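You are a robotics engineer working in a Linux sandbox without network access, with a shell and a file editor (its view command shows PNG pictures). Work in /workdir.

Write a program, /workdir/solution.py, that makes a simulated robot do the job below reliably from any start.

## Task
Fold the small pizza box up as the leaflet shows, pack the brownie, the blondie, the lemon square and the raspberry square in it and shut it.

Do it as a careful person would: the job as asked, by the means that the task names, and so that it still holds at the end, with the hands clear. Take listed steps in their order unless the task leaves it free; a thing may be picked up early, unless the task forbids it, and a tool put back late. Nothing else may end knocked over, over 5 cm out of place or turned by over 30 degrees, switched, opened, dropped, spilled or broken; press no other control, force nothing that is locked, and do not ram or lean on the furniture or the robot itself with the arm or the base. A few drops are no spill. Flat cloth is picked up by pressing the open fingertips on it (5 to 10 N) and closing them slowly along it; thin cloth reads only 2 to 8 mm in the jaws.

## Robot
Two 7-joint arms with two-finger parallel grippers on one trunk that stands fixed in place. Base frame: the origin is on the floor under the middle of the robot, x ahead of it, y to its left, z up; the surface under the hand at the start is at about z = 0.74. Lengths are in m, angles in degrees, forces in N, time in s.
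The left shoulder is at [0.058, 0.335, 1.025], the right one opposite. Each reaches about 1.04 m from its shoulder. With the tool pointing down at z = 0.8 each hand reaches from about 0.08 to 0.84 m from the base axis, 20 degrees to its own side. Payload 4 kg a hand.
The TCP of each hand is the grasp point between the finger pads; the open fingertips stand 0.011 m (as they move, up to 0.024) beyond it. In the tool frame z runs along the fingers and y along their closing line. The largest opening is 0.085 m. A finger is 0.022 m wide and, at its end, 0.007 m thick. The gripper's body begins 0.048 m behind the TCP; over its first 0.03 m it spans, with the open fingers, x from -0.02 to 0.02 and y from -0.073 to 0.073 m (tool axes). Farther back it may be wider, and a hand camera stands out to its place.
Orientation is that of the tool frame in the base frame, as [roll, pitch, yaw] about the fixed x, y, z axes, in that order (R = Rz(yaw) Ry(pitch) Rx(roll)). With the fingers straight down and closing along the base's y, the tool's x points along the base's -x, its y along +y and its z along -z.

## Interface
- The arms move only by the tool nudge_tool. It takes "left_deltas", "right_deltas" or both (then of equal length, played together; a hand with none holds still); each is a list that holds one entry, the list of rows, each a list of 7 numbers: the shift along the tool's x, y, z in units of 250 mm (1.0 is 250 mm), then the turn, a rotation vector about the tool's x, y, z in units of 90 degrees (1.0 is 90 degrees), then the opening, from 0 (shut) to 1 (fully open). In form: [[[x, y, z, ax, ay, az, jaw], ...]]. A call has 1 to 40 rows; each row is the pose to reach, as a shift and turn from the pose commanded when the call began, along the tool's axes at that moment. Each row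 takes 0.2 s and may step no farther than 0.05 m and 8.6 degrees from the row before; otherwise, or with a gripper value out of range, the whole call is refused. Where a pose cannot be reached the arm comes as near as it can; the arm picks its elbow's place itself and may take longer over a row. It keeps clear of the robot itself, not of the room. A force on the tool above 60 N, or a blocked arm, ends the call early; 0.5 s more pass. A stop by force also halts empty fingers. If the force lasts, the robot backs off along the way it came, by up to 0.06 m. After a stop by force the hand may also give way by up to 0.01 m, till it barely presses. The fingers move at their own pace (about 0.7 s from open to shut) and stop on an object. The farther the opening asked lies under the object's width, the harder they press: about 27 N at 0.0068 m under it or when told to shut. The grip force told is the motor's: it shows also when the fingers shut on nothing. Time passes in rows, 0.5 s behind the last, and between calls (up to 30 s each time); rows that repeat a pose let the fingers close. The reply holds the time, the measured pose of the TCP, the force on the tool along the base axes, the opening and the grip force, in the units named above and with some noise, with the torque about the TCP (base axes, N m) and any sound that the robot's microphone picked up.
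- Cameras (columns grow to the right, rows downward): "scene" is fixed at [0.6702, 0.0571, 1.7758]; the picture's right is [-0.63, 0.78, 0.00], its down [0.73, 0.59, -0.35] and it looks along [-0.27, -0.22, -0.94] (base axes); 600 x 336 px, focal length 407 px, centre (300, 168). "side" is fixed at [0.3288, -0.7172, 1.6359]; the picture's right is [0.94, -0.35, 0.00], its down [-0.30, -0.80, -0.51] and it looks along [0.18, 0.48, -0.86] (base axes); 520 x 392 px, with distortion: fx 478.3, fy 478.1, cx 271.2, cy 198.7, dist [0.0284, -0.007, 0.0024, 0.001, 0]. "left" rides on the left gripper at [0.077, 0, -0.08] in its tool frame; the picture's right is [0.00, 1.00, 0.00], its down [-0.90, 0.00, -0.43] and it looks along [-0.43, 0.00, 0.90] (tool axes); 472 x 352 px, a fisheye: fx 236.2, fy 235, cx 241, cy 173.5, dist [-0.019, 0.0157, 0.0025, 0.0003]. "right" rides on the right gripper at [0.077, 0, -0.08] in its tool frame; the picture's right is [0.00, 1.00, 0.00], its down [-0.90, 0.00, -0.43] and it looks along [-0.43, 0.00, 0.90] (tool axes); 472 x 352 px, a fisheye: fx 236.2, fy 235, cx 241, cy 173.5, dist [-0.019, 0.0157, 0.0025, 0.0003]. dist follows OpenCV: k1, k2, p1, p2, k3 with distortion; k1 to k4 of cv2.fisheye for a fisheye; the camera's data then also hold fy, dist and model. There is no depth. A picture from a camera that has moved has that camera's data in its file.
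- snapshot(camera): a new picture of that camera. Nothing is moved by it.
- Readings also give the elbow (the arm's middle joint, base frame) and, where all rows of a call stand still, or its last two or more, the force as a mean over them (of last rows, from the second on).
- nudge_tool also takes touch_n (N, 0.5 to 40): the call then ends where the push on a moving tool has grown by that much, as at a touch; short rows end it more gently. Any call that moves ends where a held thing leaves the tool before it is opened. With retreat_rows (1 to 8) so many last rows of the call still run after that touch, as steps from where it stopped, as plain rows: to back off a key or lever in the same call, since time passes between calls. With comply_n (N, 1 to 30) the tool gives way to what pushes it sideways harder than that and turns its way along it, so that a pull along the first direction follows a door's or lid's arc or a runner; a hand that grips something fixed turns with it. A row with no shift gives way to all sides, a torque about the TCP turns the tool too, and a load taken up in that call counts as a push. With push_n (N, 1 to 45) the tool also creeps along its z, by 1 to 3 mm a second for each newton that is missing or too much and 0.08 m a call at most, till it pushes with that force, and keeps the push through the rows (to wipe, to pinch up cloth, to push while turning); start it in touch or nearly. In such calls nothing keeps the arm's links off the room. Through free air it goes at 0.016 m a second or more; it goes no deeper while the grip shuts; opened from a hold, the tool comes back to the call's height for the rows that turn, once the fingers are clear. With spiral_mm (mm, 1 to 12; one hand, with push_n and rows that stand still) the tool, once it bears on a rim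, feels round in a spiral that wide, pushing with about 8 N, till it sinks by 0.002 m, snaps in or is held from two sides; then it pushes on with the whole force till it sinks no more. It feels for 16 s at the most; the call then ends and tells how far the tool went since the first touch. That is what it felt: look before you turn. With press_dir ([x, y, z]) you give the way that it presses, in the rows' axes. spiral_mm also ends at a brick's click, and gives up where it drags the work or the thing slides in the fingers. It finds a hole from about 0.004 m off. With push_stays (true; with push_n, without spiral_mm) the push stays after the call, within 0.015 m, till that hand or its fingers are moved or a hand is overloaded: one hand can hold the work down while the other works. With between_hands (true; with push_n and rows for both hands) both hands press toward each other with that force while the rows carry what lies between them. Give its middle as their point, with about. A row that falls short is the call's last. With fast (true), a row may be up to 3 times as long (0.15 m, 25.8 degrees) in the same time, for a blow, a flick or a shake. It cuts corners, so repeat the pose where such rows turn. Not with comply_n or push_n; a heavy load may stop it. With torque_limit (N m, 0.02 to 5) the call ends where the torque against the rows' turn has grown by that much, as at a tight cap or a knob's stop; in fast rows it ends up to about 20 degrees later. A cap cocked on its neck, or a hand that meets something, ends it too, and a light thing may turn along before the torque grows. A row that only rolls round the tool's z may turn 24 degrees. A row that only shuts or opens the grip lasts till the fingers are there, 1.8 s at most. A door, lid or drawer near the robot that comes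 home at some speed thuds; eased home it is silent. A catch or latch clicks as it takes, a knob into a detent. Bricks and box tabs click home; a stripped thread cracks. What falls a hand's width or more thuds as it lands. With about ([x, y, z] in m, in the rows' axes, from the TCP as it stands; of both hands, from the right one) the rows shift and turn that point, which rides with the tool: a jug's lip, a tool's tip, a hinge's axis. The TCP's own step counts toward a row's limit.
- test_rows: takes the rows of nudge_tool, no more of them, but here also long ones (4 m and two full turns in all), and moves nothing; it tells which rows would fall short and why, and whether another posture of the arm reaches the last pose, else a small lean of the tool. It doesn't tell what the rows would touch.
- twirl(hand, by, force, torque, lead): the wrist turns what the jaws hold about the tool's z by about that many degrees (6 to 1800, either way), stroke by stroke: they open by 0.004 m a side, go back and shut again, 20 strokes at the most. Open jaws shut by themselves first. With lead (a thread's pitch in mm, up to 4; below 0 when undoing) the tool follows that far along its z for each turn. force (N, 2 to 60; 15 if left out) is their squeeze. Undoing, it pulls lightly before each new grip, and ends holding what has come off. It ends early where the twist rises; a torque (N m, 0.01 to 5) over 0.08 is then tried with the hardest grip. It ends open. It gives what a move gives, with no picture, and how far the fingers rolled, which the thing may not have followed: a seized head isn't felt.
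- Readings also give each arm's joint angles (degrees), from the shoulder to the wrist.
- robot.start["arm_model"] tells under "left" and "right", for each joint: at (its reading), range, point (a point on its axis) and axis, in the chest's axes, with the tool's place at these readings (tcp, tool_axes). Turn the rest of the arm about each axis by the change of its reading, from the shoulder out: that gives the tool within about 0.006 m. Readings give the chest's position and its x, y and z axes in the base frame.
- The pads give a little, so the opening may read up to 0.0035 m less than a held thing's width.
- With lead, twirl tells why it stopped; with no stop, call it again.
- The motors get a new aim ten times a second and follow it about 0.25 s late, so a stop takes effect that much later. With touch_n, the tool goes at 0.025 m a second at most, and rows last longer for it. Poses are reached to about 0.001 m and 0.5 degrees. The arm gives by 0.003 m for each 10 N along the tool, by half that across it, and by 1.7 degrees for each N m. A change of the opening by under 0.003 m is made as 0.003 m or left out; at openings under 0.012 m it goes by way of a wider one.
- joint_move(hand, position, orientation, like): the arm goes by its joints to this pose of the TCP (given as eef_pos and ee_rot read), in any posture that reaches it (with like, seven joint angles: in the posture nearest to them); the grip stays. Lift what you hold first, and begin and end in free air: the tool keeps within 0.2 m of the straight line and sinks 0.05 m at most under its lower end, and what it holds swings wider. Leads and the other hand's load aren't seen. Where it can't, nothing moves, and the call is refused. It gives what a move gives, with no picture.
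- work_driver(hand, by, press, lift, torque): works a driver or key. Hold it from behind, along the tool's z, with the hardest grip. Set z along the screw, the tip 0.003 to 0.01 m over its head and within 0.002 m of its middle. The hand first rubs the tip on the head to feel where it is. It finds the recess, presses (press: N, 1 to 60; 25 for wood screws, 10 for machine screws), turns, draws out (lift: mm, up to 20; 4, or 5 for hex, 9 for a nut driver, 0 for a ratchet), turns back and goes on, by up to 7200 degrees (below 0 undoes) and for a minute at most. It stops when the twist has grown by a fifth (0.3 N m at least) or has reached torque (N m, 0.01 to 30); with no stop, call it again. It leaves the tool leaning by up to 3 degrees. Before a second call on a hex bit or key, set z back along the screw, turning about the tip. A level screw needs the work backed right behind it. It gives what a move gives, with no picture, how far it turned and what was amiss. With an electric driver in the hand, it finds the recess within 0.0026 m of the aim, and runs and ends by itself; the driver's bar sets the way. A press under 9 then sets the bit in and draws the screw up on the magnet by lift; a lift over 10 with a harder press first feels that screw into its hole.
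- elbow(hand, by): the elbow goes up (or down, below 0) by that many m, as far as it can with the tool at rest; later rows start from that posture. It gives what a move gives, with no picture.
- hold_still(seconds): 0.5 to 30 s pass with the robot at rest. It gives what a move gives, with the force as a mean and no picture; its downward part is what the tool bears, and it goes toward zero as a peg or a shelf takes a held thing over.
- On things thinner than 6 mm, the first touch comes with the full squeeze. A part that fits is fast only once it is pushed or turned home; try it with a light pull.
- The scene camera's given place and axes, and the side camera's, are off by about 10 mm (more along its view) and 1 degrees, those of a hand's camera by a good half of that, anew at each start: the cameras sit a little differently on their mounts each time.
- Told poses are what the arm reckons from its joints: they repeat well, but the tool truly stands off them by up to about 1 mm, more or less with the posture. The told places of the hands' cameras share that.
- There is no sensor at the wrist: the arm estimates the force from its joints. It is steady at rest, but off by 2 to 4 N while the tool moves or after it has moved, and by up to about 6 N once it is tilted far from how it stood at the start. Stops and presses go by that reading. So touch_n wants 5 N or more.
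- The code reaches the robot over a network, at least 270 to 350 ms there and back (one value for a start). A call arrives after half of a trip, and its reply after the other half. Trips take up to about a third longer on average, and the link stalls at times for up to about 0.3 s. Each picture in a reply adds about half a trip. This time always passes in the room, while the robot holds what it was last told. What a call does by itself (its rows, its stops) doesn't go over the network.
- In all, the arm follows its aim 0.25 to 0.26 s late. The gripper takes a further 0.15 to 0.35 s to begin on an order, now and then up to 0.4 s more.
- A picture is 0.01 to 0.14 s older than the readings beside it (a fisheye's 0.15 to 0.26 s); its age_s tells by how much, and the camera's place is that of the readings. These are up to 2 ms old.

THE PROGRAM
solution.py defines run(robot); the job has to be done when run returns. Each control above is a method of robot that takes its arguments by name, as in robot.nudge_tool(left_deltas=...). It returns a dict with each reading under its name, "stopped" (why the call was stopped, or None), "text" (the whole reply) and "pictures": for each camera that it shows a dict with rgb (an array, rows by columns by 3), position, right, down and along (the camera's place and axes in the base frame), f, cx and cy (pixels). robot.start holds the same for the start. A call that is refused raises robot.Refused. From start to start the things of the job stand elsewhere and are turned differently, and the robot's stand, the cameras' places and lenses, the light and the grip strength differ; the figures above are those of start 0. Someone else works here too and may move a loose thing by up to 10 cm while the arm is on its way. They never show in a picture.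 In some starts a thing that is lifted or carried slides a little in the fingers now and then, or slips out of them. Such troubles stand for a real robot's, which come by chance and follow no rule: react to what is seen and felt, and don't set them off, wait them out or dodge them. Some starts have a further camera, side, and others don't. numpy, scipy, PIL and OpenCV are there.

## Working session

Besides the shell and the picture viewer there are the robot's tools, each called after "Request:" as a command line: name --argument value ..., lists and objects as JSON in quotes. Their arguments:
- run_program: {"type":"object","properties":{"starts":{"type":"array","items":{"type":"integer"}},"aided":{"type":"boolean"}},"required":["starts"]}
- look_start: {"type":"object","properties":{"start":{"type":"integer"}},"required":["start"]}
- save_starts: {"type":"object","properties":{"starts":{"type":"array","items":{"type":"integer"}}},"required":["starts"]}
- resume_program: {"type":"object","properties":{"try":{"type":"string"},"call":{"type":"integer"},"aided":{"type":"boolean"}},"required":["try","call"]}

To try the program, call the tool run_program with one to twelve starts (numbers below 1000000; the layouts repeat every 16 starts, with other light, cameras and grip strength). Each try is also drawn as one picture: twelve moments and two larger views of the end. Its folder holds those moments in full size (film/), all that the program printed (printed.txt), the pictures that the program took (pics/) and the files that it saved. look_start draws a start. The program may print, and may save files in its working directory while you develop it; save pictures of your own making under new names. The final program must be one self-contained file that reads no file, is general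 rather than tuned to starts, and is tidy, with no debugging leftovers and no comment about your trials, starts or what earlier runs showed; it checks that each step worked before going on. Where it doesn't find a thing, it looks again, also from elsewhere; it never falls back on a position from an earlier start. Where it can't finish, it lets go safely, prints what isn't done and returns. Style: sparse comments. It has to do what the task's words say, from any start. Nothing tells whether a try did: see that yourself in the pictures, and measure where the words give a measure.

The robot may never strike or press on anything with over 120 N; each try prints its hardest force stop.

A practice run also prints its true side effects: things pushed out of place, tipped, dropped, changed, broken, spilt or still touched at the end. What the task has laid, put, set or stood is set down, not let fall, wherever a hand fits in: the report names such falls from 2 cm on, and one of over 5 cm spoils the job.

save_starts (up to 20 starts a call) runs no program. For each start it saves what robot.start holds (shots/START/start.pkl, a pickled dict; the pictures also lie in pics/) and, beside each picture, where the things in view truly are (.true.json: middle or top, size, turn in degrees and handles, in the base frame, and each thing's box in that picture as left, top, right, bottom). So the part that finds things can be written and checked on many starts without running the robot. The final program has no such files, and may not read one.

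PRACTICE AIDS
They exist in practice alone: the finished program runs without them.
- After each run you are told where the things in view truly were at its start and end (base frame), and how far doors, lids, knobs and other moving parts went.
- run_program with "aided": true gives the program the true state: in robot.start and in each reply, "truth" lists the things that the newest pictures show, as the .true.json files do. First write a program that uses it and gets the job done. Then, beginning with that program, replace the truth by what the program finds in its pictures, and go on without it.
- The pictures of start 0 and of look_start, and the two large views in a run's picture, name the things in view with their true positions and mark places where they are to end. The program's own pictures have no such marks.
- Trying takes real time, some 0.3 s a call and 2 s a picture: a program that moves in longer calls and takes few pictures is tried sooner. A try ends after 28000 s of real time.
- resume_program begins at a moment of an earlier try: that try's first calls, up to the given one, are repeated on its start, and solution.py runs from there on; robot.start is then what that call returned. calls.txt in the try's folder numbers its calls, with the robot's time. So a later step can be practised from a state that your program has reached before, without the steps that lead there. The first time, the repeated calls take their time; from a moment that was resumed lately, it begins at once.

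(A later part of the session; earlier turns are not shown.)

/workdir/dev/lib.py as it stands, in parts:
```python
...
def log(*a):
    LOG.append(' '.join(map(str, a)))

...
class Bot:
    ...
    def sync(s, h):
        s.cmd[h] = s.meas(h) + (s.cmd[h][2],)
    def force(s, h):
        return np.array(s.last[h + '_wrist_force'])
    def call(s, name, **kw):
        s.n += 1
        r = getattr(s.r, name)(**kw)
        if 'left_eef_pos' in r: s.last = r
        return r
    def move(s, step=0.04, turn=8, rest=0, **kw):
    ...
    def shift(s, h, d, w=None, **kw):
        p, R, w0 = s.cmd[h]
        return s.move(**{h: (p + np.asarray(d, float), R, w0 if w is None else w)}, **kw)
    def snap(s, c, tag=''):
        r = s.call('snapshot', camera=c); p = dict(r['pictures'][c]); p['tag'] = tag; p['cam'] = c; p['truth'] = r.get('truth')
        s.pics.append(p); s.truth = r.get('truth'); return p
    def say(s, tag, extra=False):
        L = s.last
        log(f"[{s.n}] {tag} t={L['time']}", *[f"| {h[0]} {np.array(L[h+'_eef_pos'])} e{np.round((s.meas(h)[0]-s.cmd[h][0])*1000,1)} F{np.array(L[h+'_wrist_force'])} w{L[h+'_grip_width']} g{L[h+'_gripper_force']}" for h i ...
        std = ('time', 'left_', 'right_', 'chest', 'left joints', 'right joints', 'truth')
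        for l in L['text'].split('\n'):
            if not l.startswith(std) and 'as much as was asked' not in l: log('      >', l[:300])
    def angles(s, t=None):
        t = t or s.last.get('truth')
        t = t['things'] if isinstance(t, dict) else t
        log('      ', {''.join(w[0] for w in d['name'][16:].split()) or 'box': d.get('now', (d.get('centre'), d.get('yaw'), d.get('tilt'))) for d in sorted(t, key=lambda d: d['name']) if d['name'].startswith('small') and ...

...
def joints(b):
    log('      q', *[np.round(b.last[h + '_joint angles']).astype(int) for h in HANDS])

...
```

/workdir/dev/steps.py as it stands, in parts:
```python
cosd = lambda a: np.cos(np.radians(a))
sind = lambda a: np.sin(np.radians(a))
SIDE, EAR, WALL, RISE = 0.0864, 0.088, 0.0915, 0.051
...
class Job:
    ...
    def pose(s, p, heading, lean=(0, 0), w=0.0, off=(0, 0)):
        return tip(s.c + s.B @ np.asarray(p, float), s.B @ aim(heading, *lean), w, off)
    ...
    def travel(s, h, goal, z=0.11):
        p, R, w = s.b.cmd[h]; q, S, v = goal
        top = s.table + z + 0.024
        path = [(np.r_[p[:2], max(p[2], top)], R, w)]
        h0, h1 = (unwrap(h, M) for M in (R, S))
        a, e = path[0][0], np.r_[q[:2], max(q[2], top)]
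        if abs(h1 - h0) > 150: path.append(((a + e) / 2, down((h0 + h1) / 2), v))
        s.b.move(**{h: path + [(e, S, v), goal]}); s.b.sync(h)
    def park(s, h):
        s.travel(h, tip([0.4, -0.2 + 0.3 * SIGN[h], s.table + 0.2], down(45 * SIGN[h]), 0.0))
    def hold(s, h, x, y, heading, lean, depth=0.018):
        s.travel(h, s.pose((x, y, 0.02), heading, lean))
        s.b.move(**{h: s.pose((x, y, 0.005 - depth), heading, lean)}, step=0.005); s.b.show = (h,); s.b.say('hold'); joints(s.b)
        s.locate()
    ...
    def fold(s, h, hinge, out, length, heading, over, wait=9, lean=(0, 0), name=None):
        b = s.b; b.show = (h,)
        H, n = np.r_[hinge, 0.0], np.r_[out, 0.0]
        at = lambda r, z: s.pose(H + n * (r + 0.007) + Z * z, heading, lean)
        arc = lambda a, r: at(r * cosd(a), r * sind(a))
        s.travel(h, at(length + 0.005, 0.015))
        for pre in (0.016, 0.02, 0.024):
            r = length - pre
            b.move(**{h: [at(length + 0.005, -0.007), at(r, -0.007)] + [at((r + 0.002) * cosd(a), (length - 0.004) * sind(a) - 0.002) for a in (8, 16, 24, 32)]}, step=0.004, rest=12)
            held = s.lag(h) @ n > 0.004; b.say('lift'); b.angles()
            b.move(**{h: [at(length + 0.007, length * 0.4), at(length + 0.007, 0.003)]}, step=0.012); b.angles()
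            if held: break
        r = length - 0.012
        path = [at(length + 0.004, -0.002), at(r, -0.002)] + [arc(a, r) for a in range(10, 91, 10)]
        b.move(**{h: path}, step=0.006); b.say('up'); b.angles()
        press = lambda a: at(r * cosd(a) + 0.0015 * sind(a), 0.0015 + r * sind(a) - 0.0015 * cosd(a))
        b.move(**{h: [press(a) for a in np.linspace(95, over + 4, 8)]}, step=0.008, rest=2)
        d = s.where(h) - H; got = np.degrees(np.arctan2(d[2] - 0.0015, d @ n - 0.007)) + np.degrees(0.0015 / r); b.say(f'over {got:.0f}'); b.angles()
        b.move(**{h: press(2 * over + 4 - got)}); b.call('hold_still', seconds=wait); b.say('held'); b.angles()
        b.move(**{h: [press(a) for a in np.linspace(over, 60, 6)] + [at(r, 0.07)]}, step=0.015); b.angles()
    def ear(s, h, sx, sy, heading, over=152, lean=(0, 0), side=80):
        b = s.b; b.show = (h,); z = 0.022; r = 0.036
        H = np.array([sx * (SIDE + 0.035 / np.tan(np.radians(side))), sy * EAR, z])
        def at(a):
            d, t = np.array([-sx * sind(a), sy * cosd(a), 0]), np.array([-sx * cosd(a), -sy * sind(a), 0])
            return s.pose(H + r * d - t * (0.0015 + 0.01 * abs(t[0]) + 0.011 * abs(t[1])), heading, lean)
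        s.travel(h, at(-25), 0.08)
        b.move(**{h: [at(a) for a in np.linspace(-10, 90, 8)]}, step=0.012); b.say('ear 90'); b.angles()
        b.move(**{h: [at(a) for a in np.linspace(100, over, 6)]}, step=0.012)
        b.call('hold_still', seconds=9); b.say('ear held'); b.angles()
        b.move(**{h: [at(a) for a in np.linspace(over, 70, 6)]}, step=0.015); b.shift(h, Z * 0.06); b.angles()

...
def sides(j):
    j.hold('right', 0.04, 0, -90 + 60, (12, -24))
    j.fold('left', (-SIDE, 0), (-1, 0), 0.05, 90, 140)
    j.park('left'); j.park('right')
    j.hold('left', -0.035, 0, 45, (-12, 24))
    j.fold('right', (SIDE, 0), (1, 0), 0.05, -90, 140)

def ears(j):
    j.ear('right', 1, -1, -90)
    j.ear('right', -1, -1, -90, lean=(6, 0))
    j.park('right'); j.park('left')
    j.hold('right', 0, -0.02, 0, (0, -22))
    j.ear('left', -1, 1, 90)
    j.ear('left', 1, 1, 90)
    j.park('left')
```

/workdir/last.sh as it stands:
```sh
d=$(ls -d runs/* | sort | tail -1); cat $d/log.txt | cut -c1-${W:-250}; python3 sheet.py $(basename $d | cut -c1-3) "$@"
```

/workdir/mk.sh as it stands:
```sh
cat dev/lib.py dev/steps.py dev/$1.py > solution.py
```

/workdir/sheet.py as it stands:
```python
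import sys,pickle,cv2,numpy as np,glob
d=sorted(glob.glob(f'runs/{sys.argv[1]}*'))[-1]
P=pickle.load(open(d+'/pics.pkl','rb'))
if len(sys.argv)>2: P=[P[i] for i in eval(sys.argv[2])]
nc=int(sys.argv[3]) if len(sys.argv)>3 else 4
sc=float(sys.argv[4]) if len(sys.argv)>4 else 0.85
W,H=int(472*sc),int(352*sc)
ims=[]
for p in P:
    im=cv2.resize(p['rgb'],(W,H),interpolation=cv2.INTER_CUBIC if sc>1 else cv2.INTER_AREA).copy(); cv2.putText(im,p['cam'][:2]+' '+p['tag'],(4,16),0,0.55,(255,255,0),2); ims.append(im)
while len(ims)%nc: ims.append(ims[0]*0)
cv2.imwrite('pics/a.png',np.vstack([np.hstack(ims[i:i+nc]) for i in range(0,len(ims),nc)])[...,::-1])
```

View /workdir/pics/a.png

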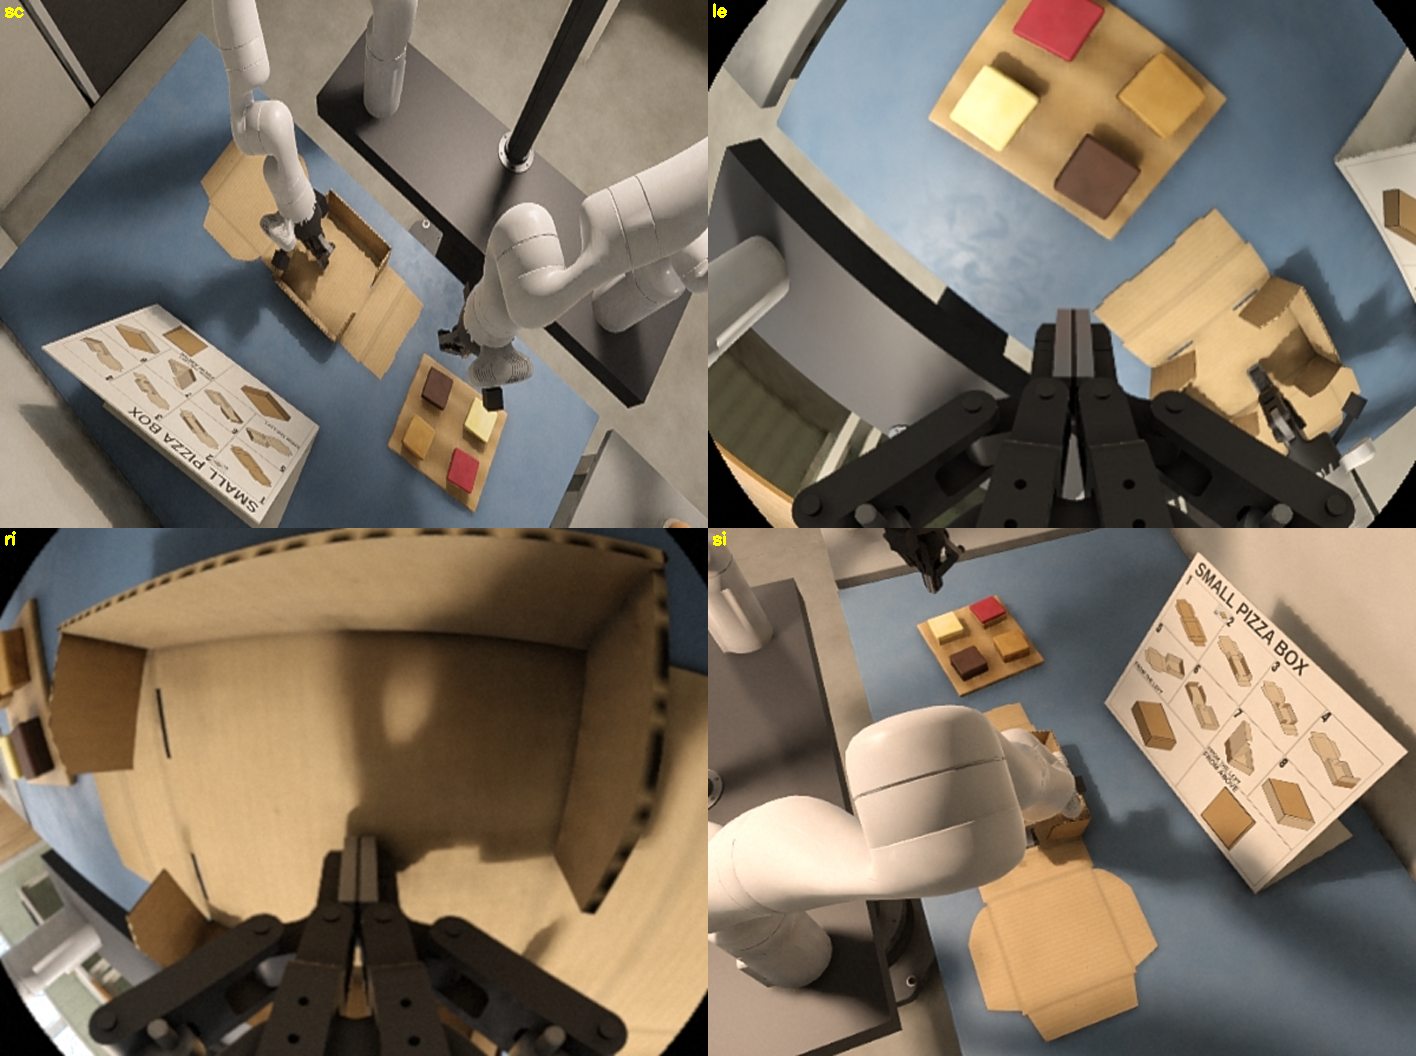

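```bash
cd /workdir && cat >> dev/steps.py <<'E'

def chain(a, c, s):
    """point (y, z) on the outer face of the inner wall, s from its crease; a: front wall, c: both top creases"""
    e = lambda t: np.array([cosd(t), sind(t)])
    return np.array([WALL, 0.0015]) + RISE * e(a) + 0.0069 * e(a + c / 2) + s * e(a + c) + 0.0015 * e(a + c - 90)

def front(j):
    b = j.b; h = 'left'
    j.hold('right', 0, -0.048, 0, (0, -25), 0.016); b.show = (h,)
    at = lambda y, z: j.pose((0, y + 0.007, z), 0)
    edge, top = 0.197, 0.146
    j.travel(h, at(edge + 0.005, 0.015))
    path = [at(edge + 0.005, -0.006), at(edge - 0.011, -0.006)] + [at(top + (0.039 + a * 5e-5) * cosd(a), 0.046 * sind(a) - 0.002) for a in range(8, 57, 8)]
    b.move(left=path, step=0.004, rest=15); b.say('lift'); b.angles()
    b.move(left=[at(edge - 0.005, 0.03), at(edge + 0.006, 0.015), at(edge + 0.005, 0.002)], step=0.012); b.angles()
    log('CALL', b.n)
    for a, c, s, pre in [(0, 8, .04, .002), (6, 25, .037, .004), (15, 42, .036, .004), (35, 52, .036, .004), (60, 55, .036, .003), (90, 55, .036, .002), (93, 80, .036, 0), (93, 105, .036, 0), (93, 130, .036, 0)]:
        y, z = chain(a, c, s)
        b.move(left=at(y - pre, z), step=0.006); b.say(f'curl {a} {c}'); b.angles()
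    b.call('hold_still', seconds=8); b.angles(); b.snap('left', 'curl'); b.snap('right', 'curl')
    b.move(left=[at(*chain(a, c, 0.036)) for a, c in [(90, 100), (80, 75), (55, 60)]] + [at(0.15, 0.1)], step=0.012); b.angles(); b.snap('right', 'free')
    log('CALL', b.n)

def pinch(j):
    b = j.b; b.show = ('left',)
    def jaws(o, i):
        o, i = np.array(o), np.array(i); d = i - o
        return j.pose((0, *(o + i) / 2), 0, (0, np.degrees(np.arctan2(d[1], -d[0]))), np.linalg.norm(d))
    def wide(a):
        o = np.array([WALL + 0.04 * cosd(a) + 0.0015 * sind(a), 0.0015 + 0.04 * sind(a) - 0.0015 * cosd(a)])
        return jaws(o, o + 0.084 * np.array([-cosd(50), sind(50)]))
    p, R, w = wide(35)
    b.move(left=[(p + j.B @ [0, 0.03, 0.06], R, w), (p + j.B @ [0, 0.025, 0.015], R, w), (p, R, w)]); b.sync('left'); joints(b)
    b.move(left=[wide(a) for a in (45, 60, 75, 93)], step=0.008); b.say('upright'); b.angles(); b.snap('right', 'upright')
    for c, zo in [(50, .04), (75, .04), (100, .037), (120, .03), (140, .022), (155, .017), (168, .015), (180, .014)]:
        b.move(left=jaws((WALL - 0.0005, zo), chain(92, c, 0.037)), step=0.004, turn=3, rest=2); b.say(f'pinch {c}'); b.angles()
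    b.snap('right', 'pinched')
    b.move(left=j.pose((0, 0.088, 0.014), 0, w=0.03), rest=4); b.say('open'); b.angles()
    b.shift('left', Z * 0.1); b.angles(); b.snap('left', 'done')
    log('CALL', b.n)
E
cat > dev/e11.py <<'E'
def main(b):
    j = Job(b)
    b.shift('right', Z * 0.03); b.sync('right')
    front(j); pinch(j)
E
sh mk.sh e11
```

```text
(no output)
```

Request:
resume_program --try "017_start0" --call 67 --aided true

```text
start 0: the program ran to its end; ended at 310 s after 36 calls; force stops 0; side effects: bake box is still touched; picture: runs/018_start0/film.png
truly, at the start (base frame, m): small pizza box middle [0.404, -0.208, 0.741], turned -162.0 degrees; brownie middle [0.428, 0.1, 0.762], turned 12.0 degrees; small pizza box inside top [0.404, -0.209, 0.743], turned -162.0 degrees; blondie middle [0.513, 0.114, 0.762], turned 5.0 degrees; lemon square middle [0.412, 0.199, 0.762], turned 7.0 degrees; raspberry square middle [0.497, 0.213, 0.762], turned 14.0 degrees; small pizza box left side middle [0.51, -0.172, 0.741], turned to 0.0 degrees (shut 90.0, open 0.0); small pizza box left back ear middle [0.547, -0.283, 0.741], turned to 0.0 degrees (shut 90.0, open 0.0); small pizza box back wall middle [0.441, -0.319, 0.741], turned to -0.0 degrees (shut 90.0, open 0.0); small pizza box left front ear middle [0.473, -0.061, 0.741], turned to -0.0 degrees (shut 90.0, open 0.0); small pizza box front wall middle [0.367, -0.096, 0.741], turned to -0.0 degrees (shut 90.0, open 0.0); pizza box leaflet middle [0.76, -0.247, 0.873], turned -80.0 degrees; small pizza box left lid wing middle [0.574, -0.396, 0.741], turned to 0.0 degrees (shut 90.0, open 0.0); small pizza box wall top middle [0.358, -0.069, 0.741], turned to -0.0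 degrees (shut 90.0, open 0.0); small pizza box right side middle [0.297, -0.243, 0.741], turned to 0.0 degrees (shut 90.0, open 0.0); small pizza box lid middle [0.476, -0.425, 0.741], turned to 0.0 degrees (shut 90.0, open 0.0)
truly, at the end (base frame, m): small pizza box middle [0.41, -0.202, 0.741], turned -179.0 degrees; brownie middle [0.428, 0.1, 0.762], turned 12.0 degrees; small pizza box inside top [0.41, -0.204, 0.743], turned -179.0 degrees; blondie middle [0.513, 0.114, 0.762], turned 5.0 degrees; lemon square middle [0.412, 0.199, 0.762], turned 7.0 degrees; raspberry square middle [0.497, 0.213, 0.762], turned 14.0 degrees; small pizza box back wall middle [0.412, -0.32, 0.741], turned to 0.0 degrees (shut 90.0, open 0.0); small pizza box left back ear middle [0.474, -0.289, 0.772], turned to 91.3 degrees (shut 90.0, open 0.0); small pizza box right back ear middle [0.349, -0.293, 0.772], turned to 86.7 degrees (shut 90.0, open 0.0); small pizza box inner wall middle [0.409, -0.099, 0.805], turned to 69.8 degrees (shut 90.0, open 0.0); small pizza box wall top middle [0.409, -0.08, 0.786], turned to 16.7 degrees (shut 90.0, open 0.0); small pizza box right side middle [0.319, -0.204, 0.767], turned to 79.5 degrees (shut 90.0, open 0.0); small pizza box left side middle [0.501, -0.201, 0.767], turned to 80.1 degrees (shut 90.0, open 0.0); small pizza box front wall middle [0.409, -0.096, 0.762], turned to 54.6 degrees (shut 90.0, open 0.0); small pizza box right front ear middle [0.347, -0.114, 0.772], turned to 88.2 degrees (shut 90.0, open 0.0); small pizza box left front ear middle [0.471, -0.112, 0.772], turned to 87.4 degrees (shut 90.0, open 0.0)
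truly, parts that move: small pizza box left side turns from 90 (shut) to 0 (open) degrees: 0 at the start, 0 to 134.6 on the way, 80.1 at the end; small pizza box left back ear turns from 90 (shut) to 0 (open) degrees: 0 at the start, -0.8 to 154.7 on the way, 91.3 at the end; small pizza box back wall turns from 90 (shut) to 0 (open) degrees: -0 at the start, -0 to -0 on the way, 0 at the end; small pizza box left front ear turns from 90 (shut) to 0 (open) degrees: -0 at the start, -0.8 to 147.4 on the way, 87.4 at the end; small pizza box front wall turns from 90 (shut) to 0 (open) degrees: -0 at the start, -0 to 96.5 on the way, 54.6 at the end; small pizza box left lid wing turns from 90 (shut) to 0 (open) degrees: 0 at the start, 0 to 0 on the way, 0 at the end; small pizza box wall top turns from 90 (shut) to 0 (open) degrees: -0 at the start, -0 to 36 on the way, 16.7 at the end; small pizza box right side turns from 90 (shut) to 0 (open) degrees: 0 at the start, 0 to 133.6 on the way, 79.5 at the end
```

```bash
cd /workdir && sh last.sh "[0,1,2,3,4,5]" 3 1.0 2>/dev/null | sed "s/'box': ([^)]*), //; s/'//g"
```

```text
[3] hold t=238.8 | r [ 0.4091 -0.2607  0.7646] e[ 0.1 -0.5 13.7] F[-7.  -3.5 40.3] w0.0 g21.9 
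      q [ 22  20 -16 100   6  61 -85] [-43  52 -48 123  30  23 -20]
[6] lift t=251.4 | l [ 0.4099 -0.0196  0.804 ] e[0.9 6.  3.6] F[-3.3 12.8  9.3] w0.0 g15.6 
       {iw: 41.7, lbe: 91.3, lfe: 87.4, ls: 72.1, rbe: 86.7, rfe: 88.9, rs: 73.4, wt: 12.1}
       {iw: 19.3, lbe: 91.3, lfe: 87.4, ls: 72.1, rbe: 86.7, rfe: 88.9, rs: 73.4, wt: 1.7}
CALL 7
[8] curl 0 8 t=254.8 | l [0.4092 0.0039 0.7711] e[ 0.2 11.7  0.8] F[-3.2 17.4  7.3] w0.0 g15.2 
       {iw: 24.2, lbe: 91.3, lfe: 87.4, ls: 72.1, rbe: 86.7, rfe: 88.9, rs: 73.4, wt: 1.9}
[9] curl 6 25 t=256.4 | l [ 0.4098 -0.0144  0.7914] e[0.8 3.3 0.4] F[0.2 5.  1.8] w0.0 g15.4 
       {fw: 1.8, iw: 44.2, lbe: 91.3, lfe: 87.4, ls: 72.1, rbe: 86.7, rfe: 88.9, rs: 73.4, wt: 13.3}
[10] curl 15 42 t=258.2 | l [ 0.4094 -0.0297  0.8124] e[0.4 2.1 0.1] F[1.3 3.8 0.1] w0.0 g15.7 
       {fw: 16.3, iw: 45.1, lbe: 91.3, lfe: 87.4, ls: 72.1, rbe: 86.7, rfe: 88.9, rs: 73.4, wt: 13.9}
[11] curl 35 52 t=260.4 | l [ 0.409  -0.0588  0.8374] e[0.  0.2 0.5] F[ 2.1  3.1 -0.9] w0.0 g15.4 
       {fw: 42.7, iw: 40.2, lbe: 91.3, lfe: 87.4, ls: 72.1, rbe: 86.7, rfe: 88.9, rs: 73.4, wt: 11.8}
[12] curl 60 55 t=262.6 | l [ 0.4093 -0.0947  0.8509] e[ 0.3 -0.1  0.9] F[-0.8  2.   2.7] w0.0 g15.7 
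       {fw: 68.7, iw: 35.2, lbe: 91.3, lfe: 87.4, ls: 72.1, rbe: 86.7, rfe: 88.9, rs: 73.4, wt: 9.4}
[13] curl 90 55 t=265.0 | l [ 0.4088 -0.1366  0.8455] e[-0.2  0.7  0.8] F[0.6 3.  0.7] w0.0 g15.8 
       {fw: 94.8, iw: 34.6, lbe: 91.3, lfe: 105.5, ls: 72.2, rbe: 86.7, rfe: 106.7, rs: 73.4, wt: 9.7}
[14] curl 93 80 t=266.6 | l [ 0.4088 -0.1459  0.8325] e[-0.2  0.5  4.9] F[-0.9  4.6  7.2] w0.0 g15.4 
       {fw: 95.9, iw: 51.2, lbe: 91.3, lfe: 109.8, ls: 73.2, rbe: 86.7, rfe: 112.2, rs: 73.0, wt: 16.2}
[15] curl 93 105 t=268.0 | l [ 0.4087 -0.1476  0.8291] e[-0.3 -1.  18.2] F[-5.9 10.1 27.4] w0.0 g17.2 
       {fw: 96.4, iw: 53.4, lbe: 91.3, lfe: 112.6, ls: 74.1, rbe: 86.7, rfe: 114.0, rs: 73.4, wt: 18.2}
[16] curl 93 130 t=269.4 | l [ 0.4086 -0.1478  0.8269] e[-0.4 -7.9 31.1] F[-7.1  5.8 44.2] w0.0 g16.8 
       {fw: 96.5, iw: 57.5, lbe: 91.3, lfe: 114.6, ls: 75.0, rbe: 86.7, rfe: 115.8, rs: 74.6, wt: 18.4}
       {fw: 94.3, iw: 64.3, lbe: 91.3, lfe: 118.2, ls: 80.2, rbe: 86.7, rfe: 119.6, rs: 80.3, wt: 25.6}
       {fw: 54.3, iw: 36.3, lbe: 91.3, lfe: 87.4, ls: 80.1, rbe: 86.7, rfe: 88.9, rs: 79.5, wt: 11.9}
CALL 21
      q [ -6  65 -53 115  13  -5 -28] [-43  53 -48 123  30  23 -20]
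[23] upright t=288.0 | l [ 0.4094 -0.1282  0.8212] e[0.4 1.  0.1] F[ 1.5  4.2 -0.1] w0.0847 g1.7 
       {fw: 88.2, iw: 36.2, lbe: 91.3, lfe: 89.2, ls: 80.1, rbe: 86.7, rfe: 89.2, rs: 79.5, wt: 11.9}
[25] pinch 50 t=290.7 | l [ 0.4088 -0.1103  0.8144] e[-0.2  0.8  0.7] F[1.8 3.  2.9] w0.0545 g0.8 
       {fw: 89.2, iw: 40.6, lbe: 91.3, lfe: 90.1, ls: 77.9, rbe: 86.7, rfe: 90.0, rs: 78.5, wt: 13.3}
[26] pinch 75 t=293.3 | l [ 0.4092 -0.1194  0.8121] e[0.2 0.5 0.7] F[0.4 2.5 1.8] w0.0484 g0.0 
       {fw: 91.7, iw: 54.9, lbe: 91.3, lfe: 96.9, ls: 77.9, rbe: 86.7, rfe: 97.3, rs: 78.4, wt: 20.4}
[27] pinch 100 t=296.2 | l [ 0.4092 -0.1258  0.8102] e[0.2 0.3 5.5] F[-0.2  3.8 11.2] w0.0461 g2.6 
       {fw: 91.3, iw: 75.1, lbe: 91.3, lfe: 95.3, ls: 79.0, rbe: 86.7, rfe: 95.4, rs: 79.1, wt: 17.9}
[28] pinch 120 t=298.5 | l [ 0.4093 -0.1264  0.8057] e[0.3 0.2 9.7] F[-2.7  7.9 16. ] w0.042 g5.5 
       {fw: 90.9, iw: 92.3, lbe: 91.3, lfe: 92.6, ls: 80.6, rbe: 86.7, rfe: 92.8, rs: 80.7, wt: 14.3}
[29] pinch 140 t=300.3 | l [ 0.4092 -0.1248  0.7996] e[ 0.2 -1.1 12.1] F[-2.2  5.3 18.7] w0.0368 g13.5 
       {fw: 90.6, iw: 103.0, lbe: 91.3, lfe: 91.4, ls: 82.1, rbe: 86.7, rfe: 91.4, rs: 82.1, wt: 17.4}
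[30] pinch 155 t=301.9 | l [ 0.4092 -0.1222  0.7968] e[ 0.2 -2.5 14.2] F[-3.6  3.7 22.8] w0.0325 g21.9 
       {fw: 89.3, iw: 109.5, lbe: 91.3, lfe: 89.5, ls: 83.2, rbe: 86.7, rfe: 89.5, rs: 83.2, wt: 20.3}
[31] pinch 168 t=303.5 | l [ 0.4093 -0.1209  0.7934] e[ 0.3 -4.5 13.2] F[-2.3 -0.6 19.7] w0.0287 g22.7 
       {fw: 89.4, iw: 113.8, lbe: 91.3, lfe: 89.5, ls: 84.3, rbe: 86.7, rfe: 89.5, rs: 84.3, wt: 24.9}
[32] pinch 180 t=305.1 | l [ 0.4092 -0.1178  0.7894] e[ 0.2 -6.1 10.6] F[-0.1 -2.9 13.4] w0.0244 g21.3 
       {fw: 89.5, iw: 117.1, lbe: 91.3, lfe: 89.5, ls: 85.6, rbe: 86.7, rfe: 89.5, rs: 85.6, wt: 32.2}
[34] open t=307.6 | l [ 0.409  -0.1157  0.7803] e[ 0.  -1.7  2.6] F[-0.4 -1.8  4. ] w0.0313 g1.0 
       {fw: 90.2, iw: 122.4, lbe: 91.3, lfe: 89.7, ls: 86.8, rbe: 86.7, rfe: 89.7, rs: 86.8, wt: 36.0}
       {fw: 54.6, iw: 69.8, lbe: 91.3, lfe: 87.4, ls: 80.1, rbe: 86.7, rfe: 88.2, rs: 79.5, wt: 16.7}
CALL 36
```

```bash
cd /workdir
cat > dev/e12.py <<'E'
def main(b):
    j = Job(b); h = 'left'; b.show = (h,)
    H, n = np.array([-SIDE, 0, 0]), -X; r = 0.038
    at = lambda r, z: j.pose(H + n * (r + 0.007) + Z * z, 90)
    press = lambda a: at(r * cosd(a) + 0.0015 * sind(a), 0.0015 + r * sind(a) - 0.0015 * cosd(a))
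    for a in (150, 156, 162, 168, 174, 180, 186, 192):
        b.move(left=press(a), step=0.004, rest=3); b.say(a); b.angles()
        if b.force(h)[2] > 35: break
    b.snap('left', 'over')
    b.call('hold_still', seconds=9); b.angles()
    b.move(left=[press(a) for a in np.linspace(a, 70, 8)] + [at(0.03, 0.07)], step=0.012); b.angles()
E
sh mk.sh e12
```

```text
(no output)
```

Request:
resume_program --try "017_start0" --call 24 --aided true

```text
start 0: the program ran to its end; ended at 106 s after 11 calls; force stops 0; side effects: bake box is still touched; picture: runs/019_start0/film.png
truly, at the start (base frame, m): small pizza box middle [0.404, -0.208, 0.741], turned -162.0 degrees; brownie middle [0.428, 0.1, 0.762], turned 12.0 degrees; small pizza box inside top [0.404, -0.209, 0.743], turned -162.0 degrees; blondie middle [0.513, 0.114, 0.762], turned 5.0 degrees; lemon square middle [0.412, 0.199, 0.762], turned 7.0 degrees; raspberry square middle [0.497, 0.213, 0.762], turned 14.0 degrees; small pizza box left side middle [0.51, -0.172, 0.741], turned to 0.0 degrees (shut 90.0, open 0.0); small pizza box left back ear middle [0.547, -0.283, 0.741], turned to 0.0 degrees (shut 90.0, open 0.0); small pizza box back wall middle [0.441, -0.319, 0.741], turned to -0.0 degrees (shut 90.0, open 0.0); small pizza box left front ear middle [0.473, -0.061, 0.741], turned to -0.0 degrees (shut 90.0, open 0.0); small pizza box front wall middle [0.367, -0.096, 0.741], turned to -0.0 degrees (shut 90.0, open 0.0); pizza box leaflet middle [0.76, -0.247, 0.873], turned -80.0 degrees; small pizza box left lid wing middle [0.574, -0.396, 0.741], turned to 0.0 degrees (shut 90.0, open 0.0); small pizza box wall top middle [0.358, -0.069, 0.741], turned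 to -0.0 degrees (shut 90.0, open 0.0); small pizza box right side middle [0.297, -0.243, 0.741], turned to 0.0 degrees (shut 90.0, open 0.0); small pizza box lid middle [0.476, -0.425, 0.741], turned to 0.0 degrees (shut 90.0, open 0.0)
truly, at the end (base frame, m): small pizza box middle [0.412, -0.2, 0.741], turned -180.0 degrees; brownie middle [0.428, 0.1, 0.762], turned 12.0 degrees; small pizza box inside top [0.412, -0.202, 0.743], turned -180.0 degrees; blondie middle [0.513, 0.114, 0.762], turned 5.0 degrees; lemon square middle [0.412, 0.199, 0.762], turned 7.0 degrees; raspberry square middle [0.497, 0.213, 0.762], turned 14.0 degrees; small pizza box left side middle [0.524, -0.2, 0.742], turned to 0.0 degrees (shut 90.0, open 0.0); small pizza box right side middle [0.329, -0.2, 0.767], turned to 96.6 degrees (shut 90.0, open 0.0); small pizza box back wall middle [0.412, -0.317, 0.741], turned to 0.0 degrees (shut 90.0, open 0.0); small pizza box right front ear middle [0.308, -0.091, 0.769], turned to -45.2 degrees (shut 90.0, open 0.0); small pizza box right back ear middle [0.309, -0.309, 0.769], turned to -45.2 degrees (shut 90.0, open 0.0); small pizza box left back ear middle [0.524, -0.317, 0.742], turned to 0.1 degrees (shut 90.0, open 0.0); small pizza box front wall middle [0.412, -0.083, 0.742], turned to 0.0 degrees (shut 90.0, open 0.0); small pizza box left front ear middle [0.524, -0.083, 0.742], turned to 0.0 degrees (shut 90.0, open 0.0); small pizza box wall top middle [0.412, -0.054, 0.742], turned to 0.0 degrees (shut 90.0, open 0.0); small pizza box inner wall middle [0.412, -0.026, 0.742], turned to -0.0 degrees (shut 90.0, open 0.0)
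truly, parts that move: small pizza box left side turns from 90 (shut) to 0 (open) degrees: 0 at the start, 0 to 0 on the way, 0 at the end; small pizza box left back ear turns from 90 (shut) to 0 (open) degrees: 0 at the start, 0 to 0.1 on the way, 0.1 at the end; small pizza box back wall turns from 90 (shut) to 0 (open) degrees: -0 at the start, -0 to -0 on the way, 0 at the end; small pizza box left front ear turns from 90 (shut) to 0 (open) degrees: -0 at the start, -0 to -0 on the way, 0 at the end; small pizza box front wall turns from 90 (shut) to 0 (open) degrees: -0 at the start, -0 to -0 on the way, 0 at the end; small pizza box left lid wing turns from 90 (shut) to 0 (open) degrees: 0 at the start, 0 to 0 on the way, 0 at the end; small pizza box wall top turns from 90 (shut) to 0 (open) degrees: -0 at the start, -0 to -0 on the way, 0 at the end; small pizza box right side turns from 90 (shut) to 0 (open) degrees: 0 at the start, 0 to 161.4 on the way, 96.6 at the end
```

```bash
cd /workdir && cat > last.sh <<'E'
d=$(ls -d runs/* | sort | tail -1); cat $d/log.txt | sed "s/'box': ([^)]*),\? \?//; s/'//g; s/  */ /g" | cut -c1-${W:-250}; python3 sheet.py $(basename $d | cut -c1-3) "$@" 2>/dev/null
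E
sh last.sh "[0]" 1 1.6
```

```text
[1] 150 t=80.1 | l [ 0.3453 -0.2004 0.7879] e[-4.5 -0.4 1.9] F[-6.5 1.7 7.4] w0.0 g15.6 
 {lbe: 0.1, rbe: -10.2, rfe: -10.2, rs: 139.7}
[2] 156 t=81.7 | l [ 0.3471 -0.2002 0.7861] e[-4.6 -0.2 3.6] F[-7.1 2.7 9.3] w0.0 g15.2 
 {lbe: 0.1, rbe: -18.0, rfe: -18.0, rs: 143.0}
[3] 162 t=83.3 | l [ 0.3486 -0.2005 0.7845] e[-4.7 -0.5 5.6] F[-9.1 3. 11.6] w0.0 g14.8 
 {lbe: 0.1, rbe: -26.1, rfe: -26.1, rs: 145.9}
[4] 168 t=84.9 | l [ 0.3501 -0.2007 0.7823] e[-4.4 -0.7 7.2] F[-8.1 3.4 15.4] w0.0 g15.4 
 {lbe: 0.1, rbe: -38.0, rfe: -38.1, rs: 149.7}
[5] 174 t=86.5 | l [ 0.3525 -0.2006 0.7778] e[-2.7 -0.6 6.6] F[-5.9 4.6 12.5] w0.0 g15.5 
 {lbe: 0.1, rbe: -71.0, rfe: -71.0, rs: 158.9}
[6] 180 t=88.1 | l [ 0.3526 -0.2006 0.7769] e[-3. -0.6 9.7] F[-7.6 5.8 17.4] w0.0 g15.4 
 {lbe: 0.1, rbe: -76.0, rfe: -76.0, rs: 160.3}
[7] 186 t=89.7 | l [ 0.3528 -0.2007 0.7765] e[-2.7 -0.7 13.3] F[-7.9 8.4 22.7] w0.0 g15.7 
 {lbe: 0.1, rbe: -78.1, rfe: -78.2, rs: 160.9}
[8] 192 t=91.3 | l [ 0.3532 -0.201 0.7762] e[-1.9 -1. 16.9] F[-8.6 9.1 29.4] w0.0 g15.6 
 {lbe: 0.1, rbe: -78.9, rfe: -78.9, rs: 161.4}
 {lbe: 0.1, rbe: -78.9, rfe: -78.9, rs: 161.4}
 {lbe: 0.1, rbe: -45.2, rfe: -45.2, rs: 96.6}
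```

```bash
cd /workdir
python3 - <<'E'
s=open('dev/steps.py').read()
old=s[s.index("        b.move(**{h: [press(a) for a in np.linspace(95, over + 4, 8)]}"):s.index("    def ear(")]
new='''        b.move(**{h: [press(a) for a in np.linspace(95, over, 10)]}, step=0.008); b.call('hold_still', seconds=wait); b.say('held'); b.angles()
        b.move(**{h: [press(a) for a in np.linspace(over, 75, 7)] + [at(r * 0.4, 0.07)]}, step=0.015); b.angles()
'''
s=s.replace(old,new).replace("0.05, 90, 140)","0.05, 90, 174)").replace("0.05, -90, 140)","0.05, -90, 174)")
s=s.replace("side=80):","side=90):").replace("s.travel(h, at(-25), 0.08)","s.travel(h, at(-75), 0.08)").replace("np.linspace(-10, 90, 8)","np.linspace(-60, 90, 11)")
s=s.replace("(93, 80, .036, 0), (93, 105, .036, 0), (93, 130, .036, 0)]:","(93, 80, .036, 0), (93, 100, .036, 0), (93, 115, .036, 0), (93, 130, .036, 0)]:")
s=s.replace("b.say(f'curl {a} {c}'); b.angles()","b.say(f'curl {a} {c}'); b.angles()\n        if b.force(h)[2] > 20: break")
s=s.replace("    j.hold('right', 0, -0.02, 0, (0, -22))\n","    j.hold('right', 0, -0.048, 0, (0, -25), 0.016)\n")
s=s.replace("    j.hold('right', 0, -0.048, 0, (0, -25), 0.016); b.show = (h,)","    b.show = (h,)")
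s=s.replace("    j.ear('left', 1, 1, 90)\n    j.park('left')","    j.ear('left', 1, 1, 90)")
s=s.replace("j.hold('right', 0.04, 0, -90 + 60, (12, -24))","j.hold('right', 0.04, 0, -30, (12, -24), 0.014)")
open('dev/steps.py','w').write(s)
E
cat > dev/e13.py <<'E'
def main(b):
    j = Job(b)
    sides(j); log('CALL', b.n)
    ears(j); log('CALL', b.n)
    front(j); pinch(j)
E
sh mk.sh e13; grep -n "" runs/017_start0/calls.txt | sed -n 14,19p
```

```text
14:14 45.3 s nudge_tool
15:15 49.6 s nudge_tool
16:16 50.6 s nudge_tool
17:17 54.4 s nudge_tool
18:18 56.4 s nudge_tool
19:19 59.8 s nudge_tool
```

Request:
resume_program --try "017_start0" --call 16 --aided true

```text
start 0: the program ran to its end; ended at 310 s after 82 calls; force stops 0; side effects: bake box is still touched; picture: runs/020_start0/film.png
truly, at the start (base frame, m): small pizza box middle [0.404, -0.208, 0.741], turned -162.0 degrees; brownie middle [0.428, 0.1, 0.762], turned 12.0 degrees; small pizza box inside top [0.404, -0.209, 0.743], turned -162.0 degrees; blondie middle [0.513, 0.114, 0.762], turned 5.0 degrees; lemon square middle [0.412, 0.199, 0.762], turned 7.0 degrees; raspberry square middle [0.497, 0.213, 0.762], turned 14.0 degrees; small pizza box left side middle [0.51, -0.172, 0.741], turned to 0.0 degrees (shut 90.0, open 0.0); small pizza box left back ear middle [0.547, -0.283, 0.741], turned to 0.0 degrees (shut 90.0, open 0.0); small pizza box back wall middle [0.441, -0.319, 0.741], turned to -0.0 degrees (shut 90.0, open 0.0); small pizza box left front ear middle [0.473, -0.061, 0.741], turned to -0.0 degrees (shut 90.0, open 0.0); small pizza box front wall middle [0.367, -0.096, 0.741], turned to -0.0 degrees (shut 90.0, open 0.0); pizza box leaflet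 middle [0.76, -0.247, 0.873], turned -80.0 degrees; small pizza box left lid wing middle [0.574, -0.396, 0.741], turned to 0.0 degrees (shut 90.0, open 0.0); small pizza box wall top middle [0.358, -0.069, 0.741], turned to -0.0 degrees (shut 90.0, open 0.0); small pizza box right side middle [0.297, -0.243, 0.741], turned to 0.0 degrees (shut 90.0, open 0.0); small pizza box lid middle [0.476, -0.425, 0.741], turned to 0.0 degrees (shut 90.0, open 0.0)
truly, at the end (base frame, m): small pizza box middle [0.405, -0.2, 0.741], turned -179.0 degrees; brownie middle [0.428, 0.1, 0.762], turned 12.0 degrees; small pizza box inside top [0.405, -0.201, 0.743], turned -179.0 degrees; blondie middle [0.513, 0.114, 0.762], turned 5.0 degrees; lemon square middle [0.412, 0.199, 0.762], turned 7.0 degrees; raspberry square middle [0.497, 0.213, 0.762], turned 14.0 degrees; small pizza box left back ear middle [0.466, -0.286, 0.768], turned to 92.6 degrees (shut 90.0, open 0.0); small pizza box back wall middle [0.407, -0.317, 0.742], turned to 0.0 degrees (shut 90.0, open 0.0); small pizza box right back ear middle [0.347, -0.292, 0.768], turned to 84.3 degrees (shut 90.0, open 0.0); small pizza box inner wall middle [0.404, -0.096, 0.802], turned to 74.2 degrees (shut 90.0, open 0.0); small pizza box wall top middle [0.404, -0.076, 0.785], turned to 20.4 degrees (shut 90.0, open 0.0); small pizza box left side middle [0.493, -0.199, 0.767], turned to 87.3 degrees (shut 90.0, open 0.0); small pizza box right side middle [0.318, -0.201, 0.767], turned to 87.3 degrees (shut 90.0, open 0.0); small pizza box front wall middle [0.404, -0.092, 0.762], turned to 51.8 degrees (shut 90.0, open 0.0); small pizza box right front ear middle [0.346, -0.112, 0.768], turned to 88.6 degrees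 (shut 90.0, open 0.0); small pizza box left front ear middle [0.463, -0.11, 0.768], turned to 87.7 degrees (shut 90.0, open 0.0)
truly, parts that move: small pizza box left side turns from 90 (shut) to 0 (open) degrees: 0 at the start, 0 to 154.3 on the way, 87.3 at the end; small pizza box left back ear turns from 90 (shut) to 0 (open) degrees: 0 at the start, -56.1 to 157 on the way, 92.6 at the end; small pizza box back wall turns from 90 (shut) to 0 (open) degrees: -0 at the start, -0 to -0 on the way, 0 at the end; small pizza box left front ear turns from 90 (shut) to 0 (open) degrees: -0 at the start, -56.2 to 148.4 on the way, 87.7 at the end; small pizza box front wall turns from 90 (shut) to 0 (open) degrees: -0 at the start, -0 to 90.9 on the way, 51.8 at the end; small pizza box left lid wing turns from 90 (shut) to 0 (open) degrees: 0 at the start, 0 to 0 on the way, 0 at the end; small pizza box wall top turns from 90 (shut) to 0 (open) degrees: -0 at the start, -0 to 41.2 on the way, 20.4 at the end; small pizza box right side turns from 90 (shut) to 0 (open) degrees: 0 at the start, 0 to 157.5 on the way, 87.3 at the end
```

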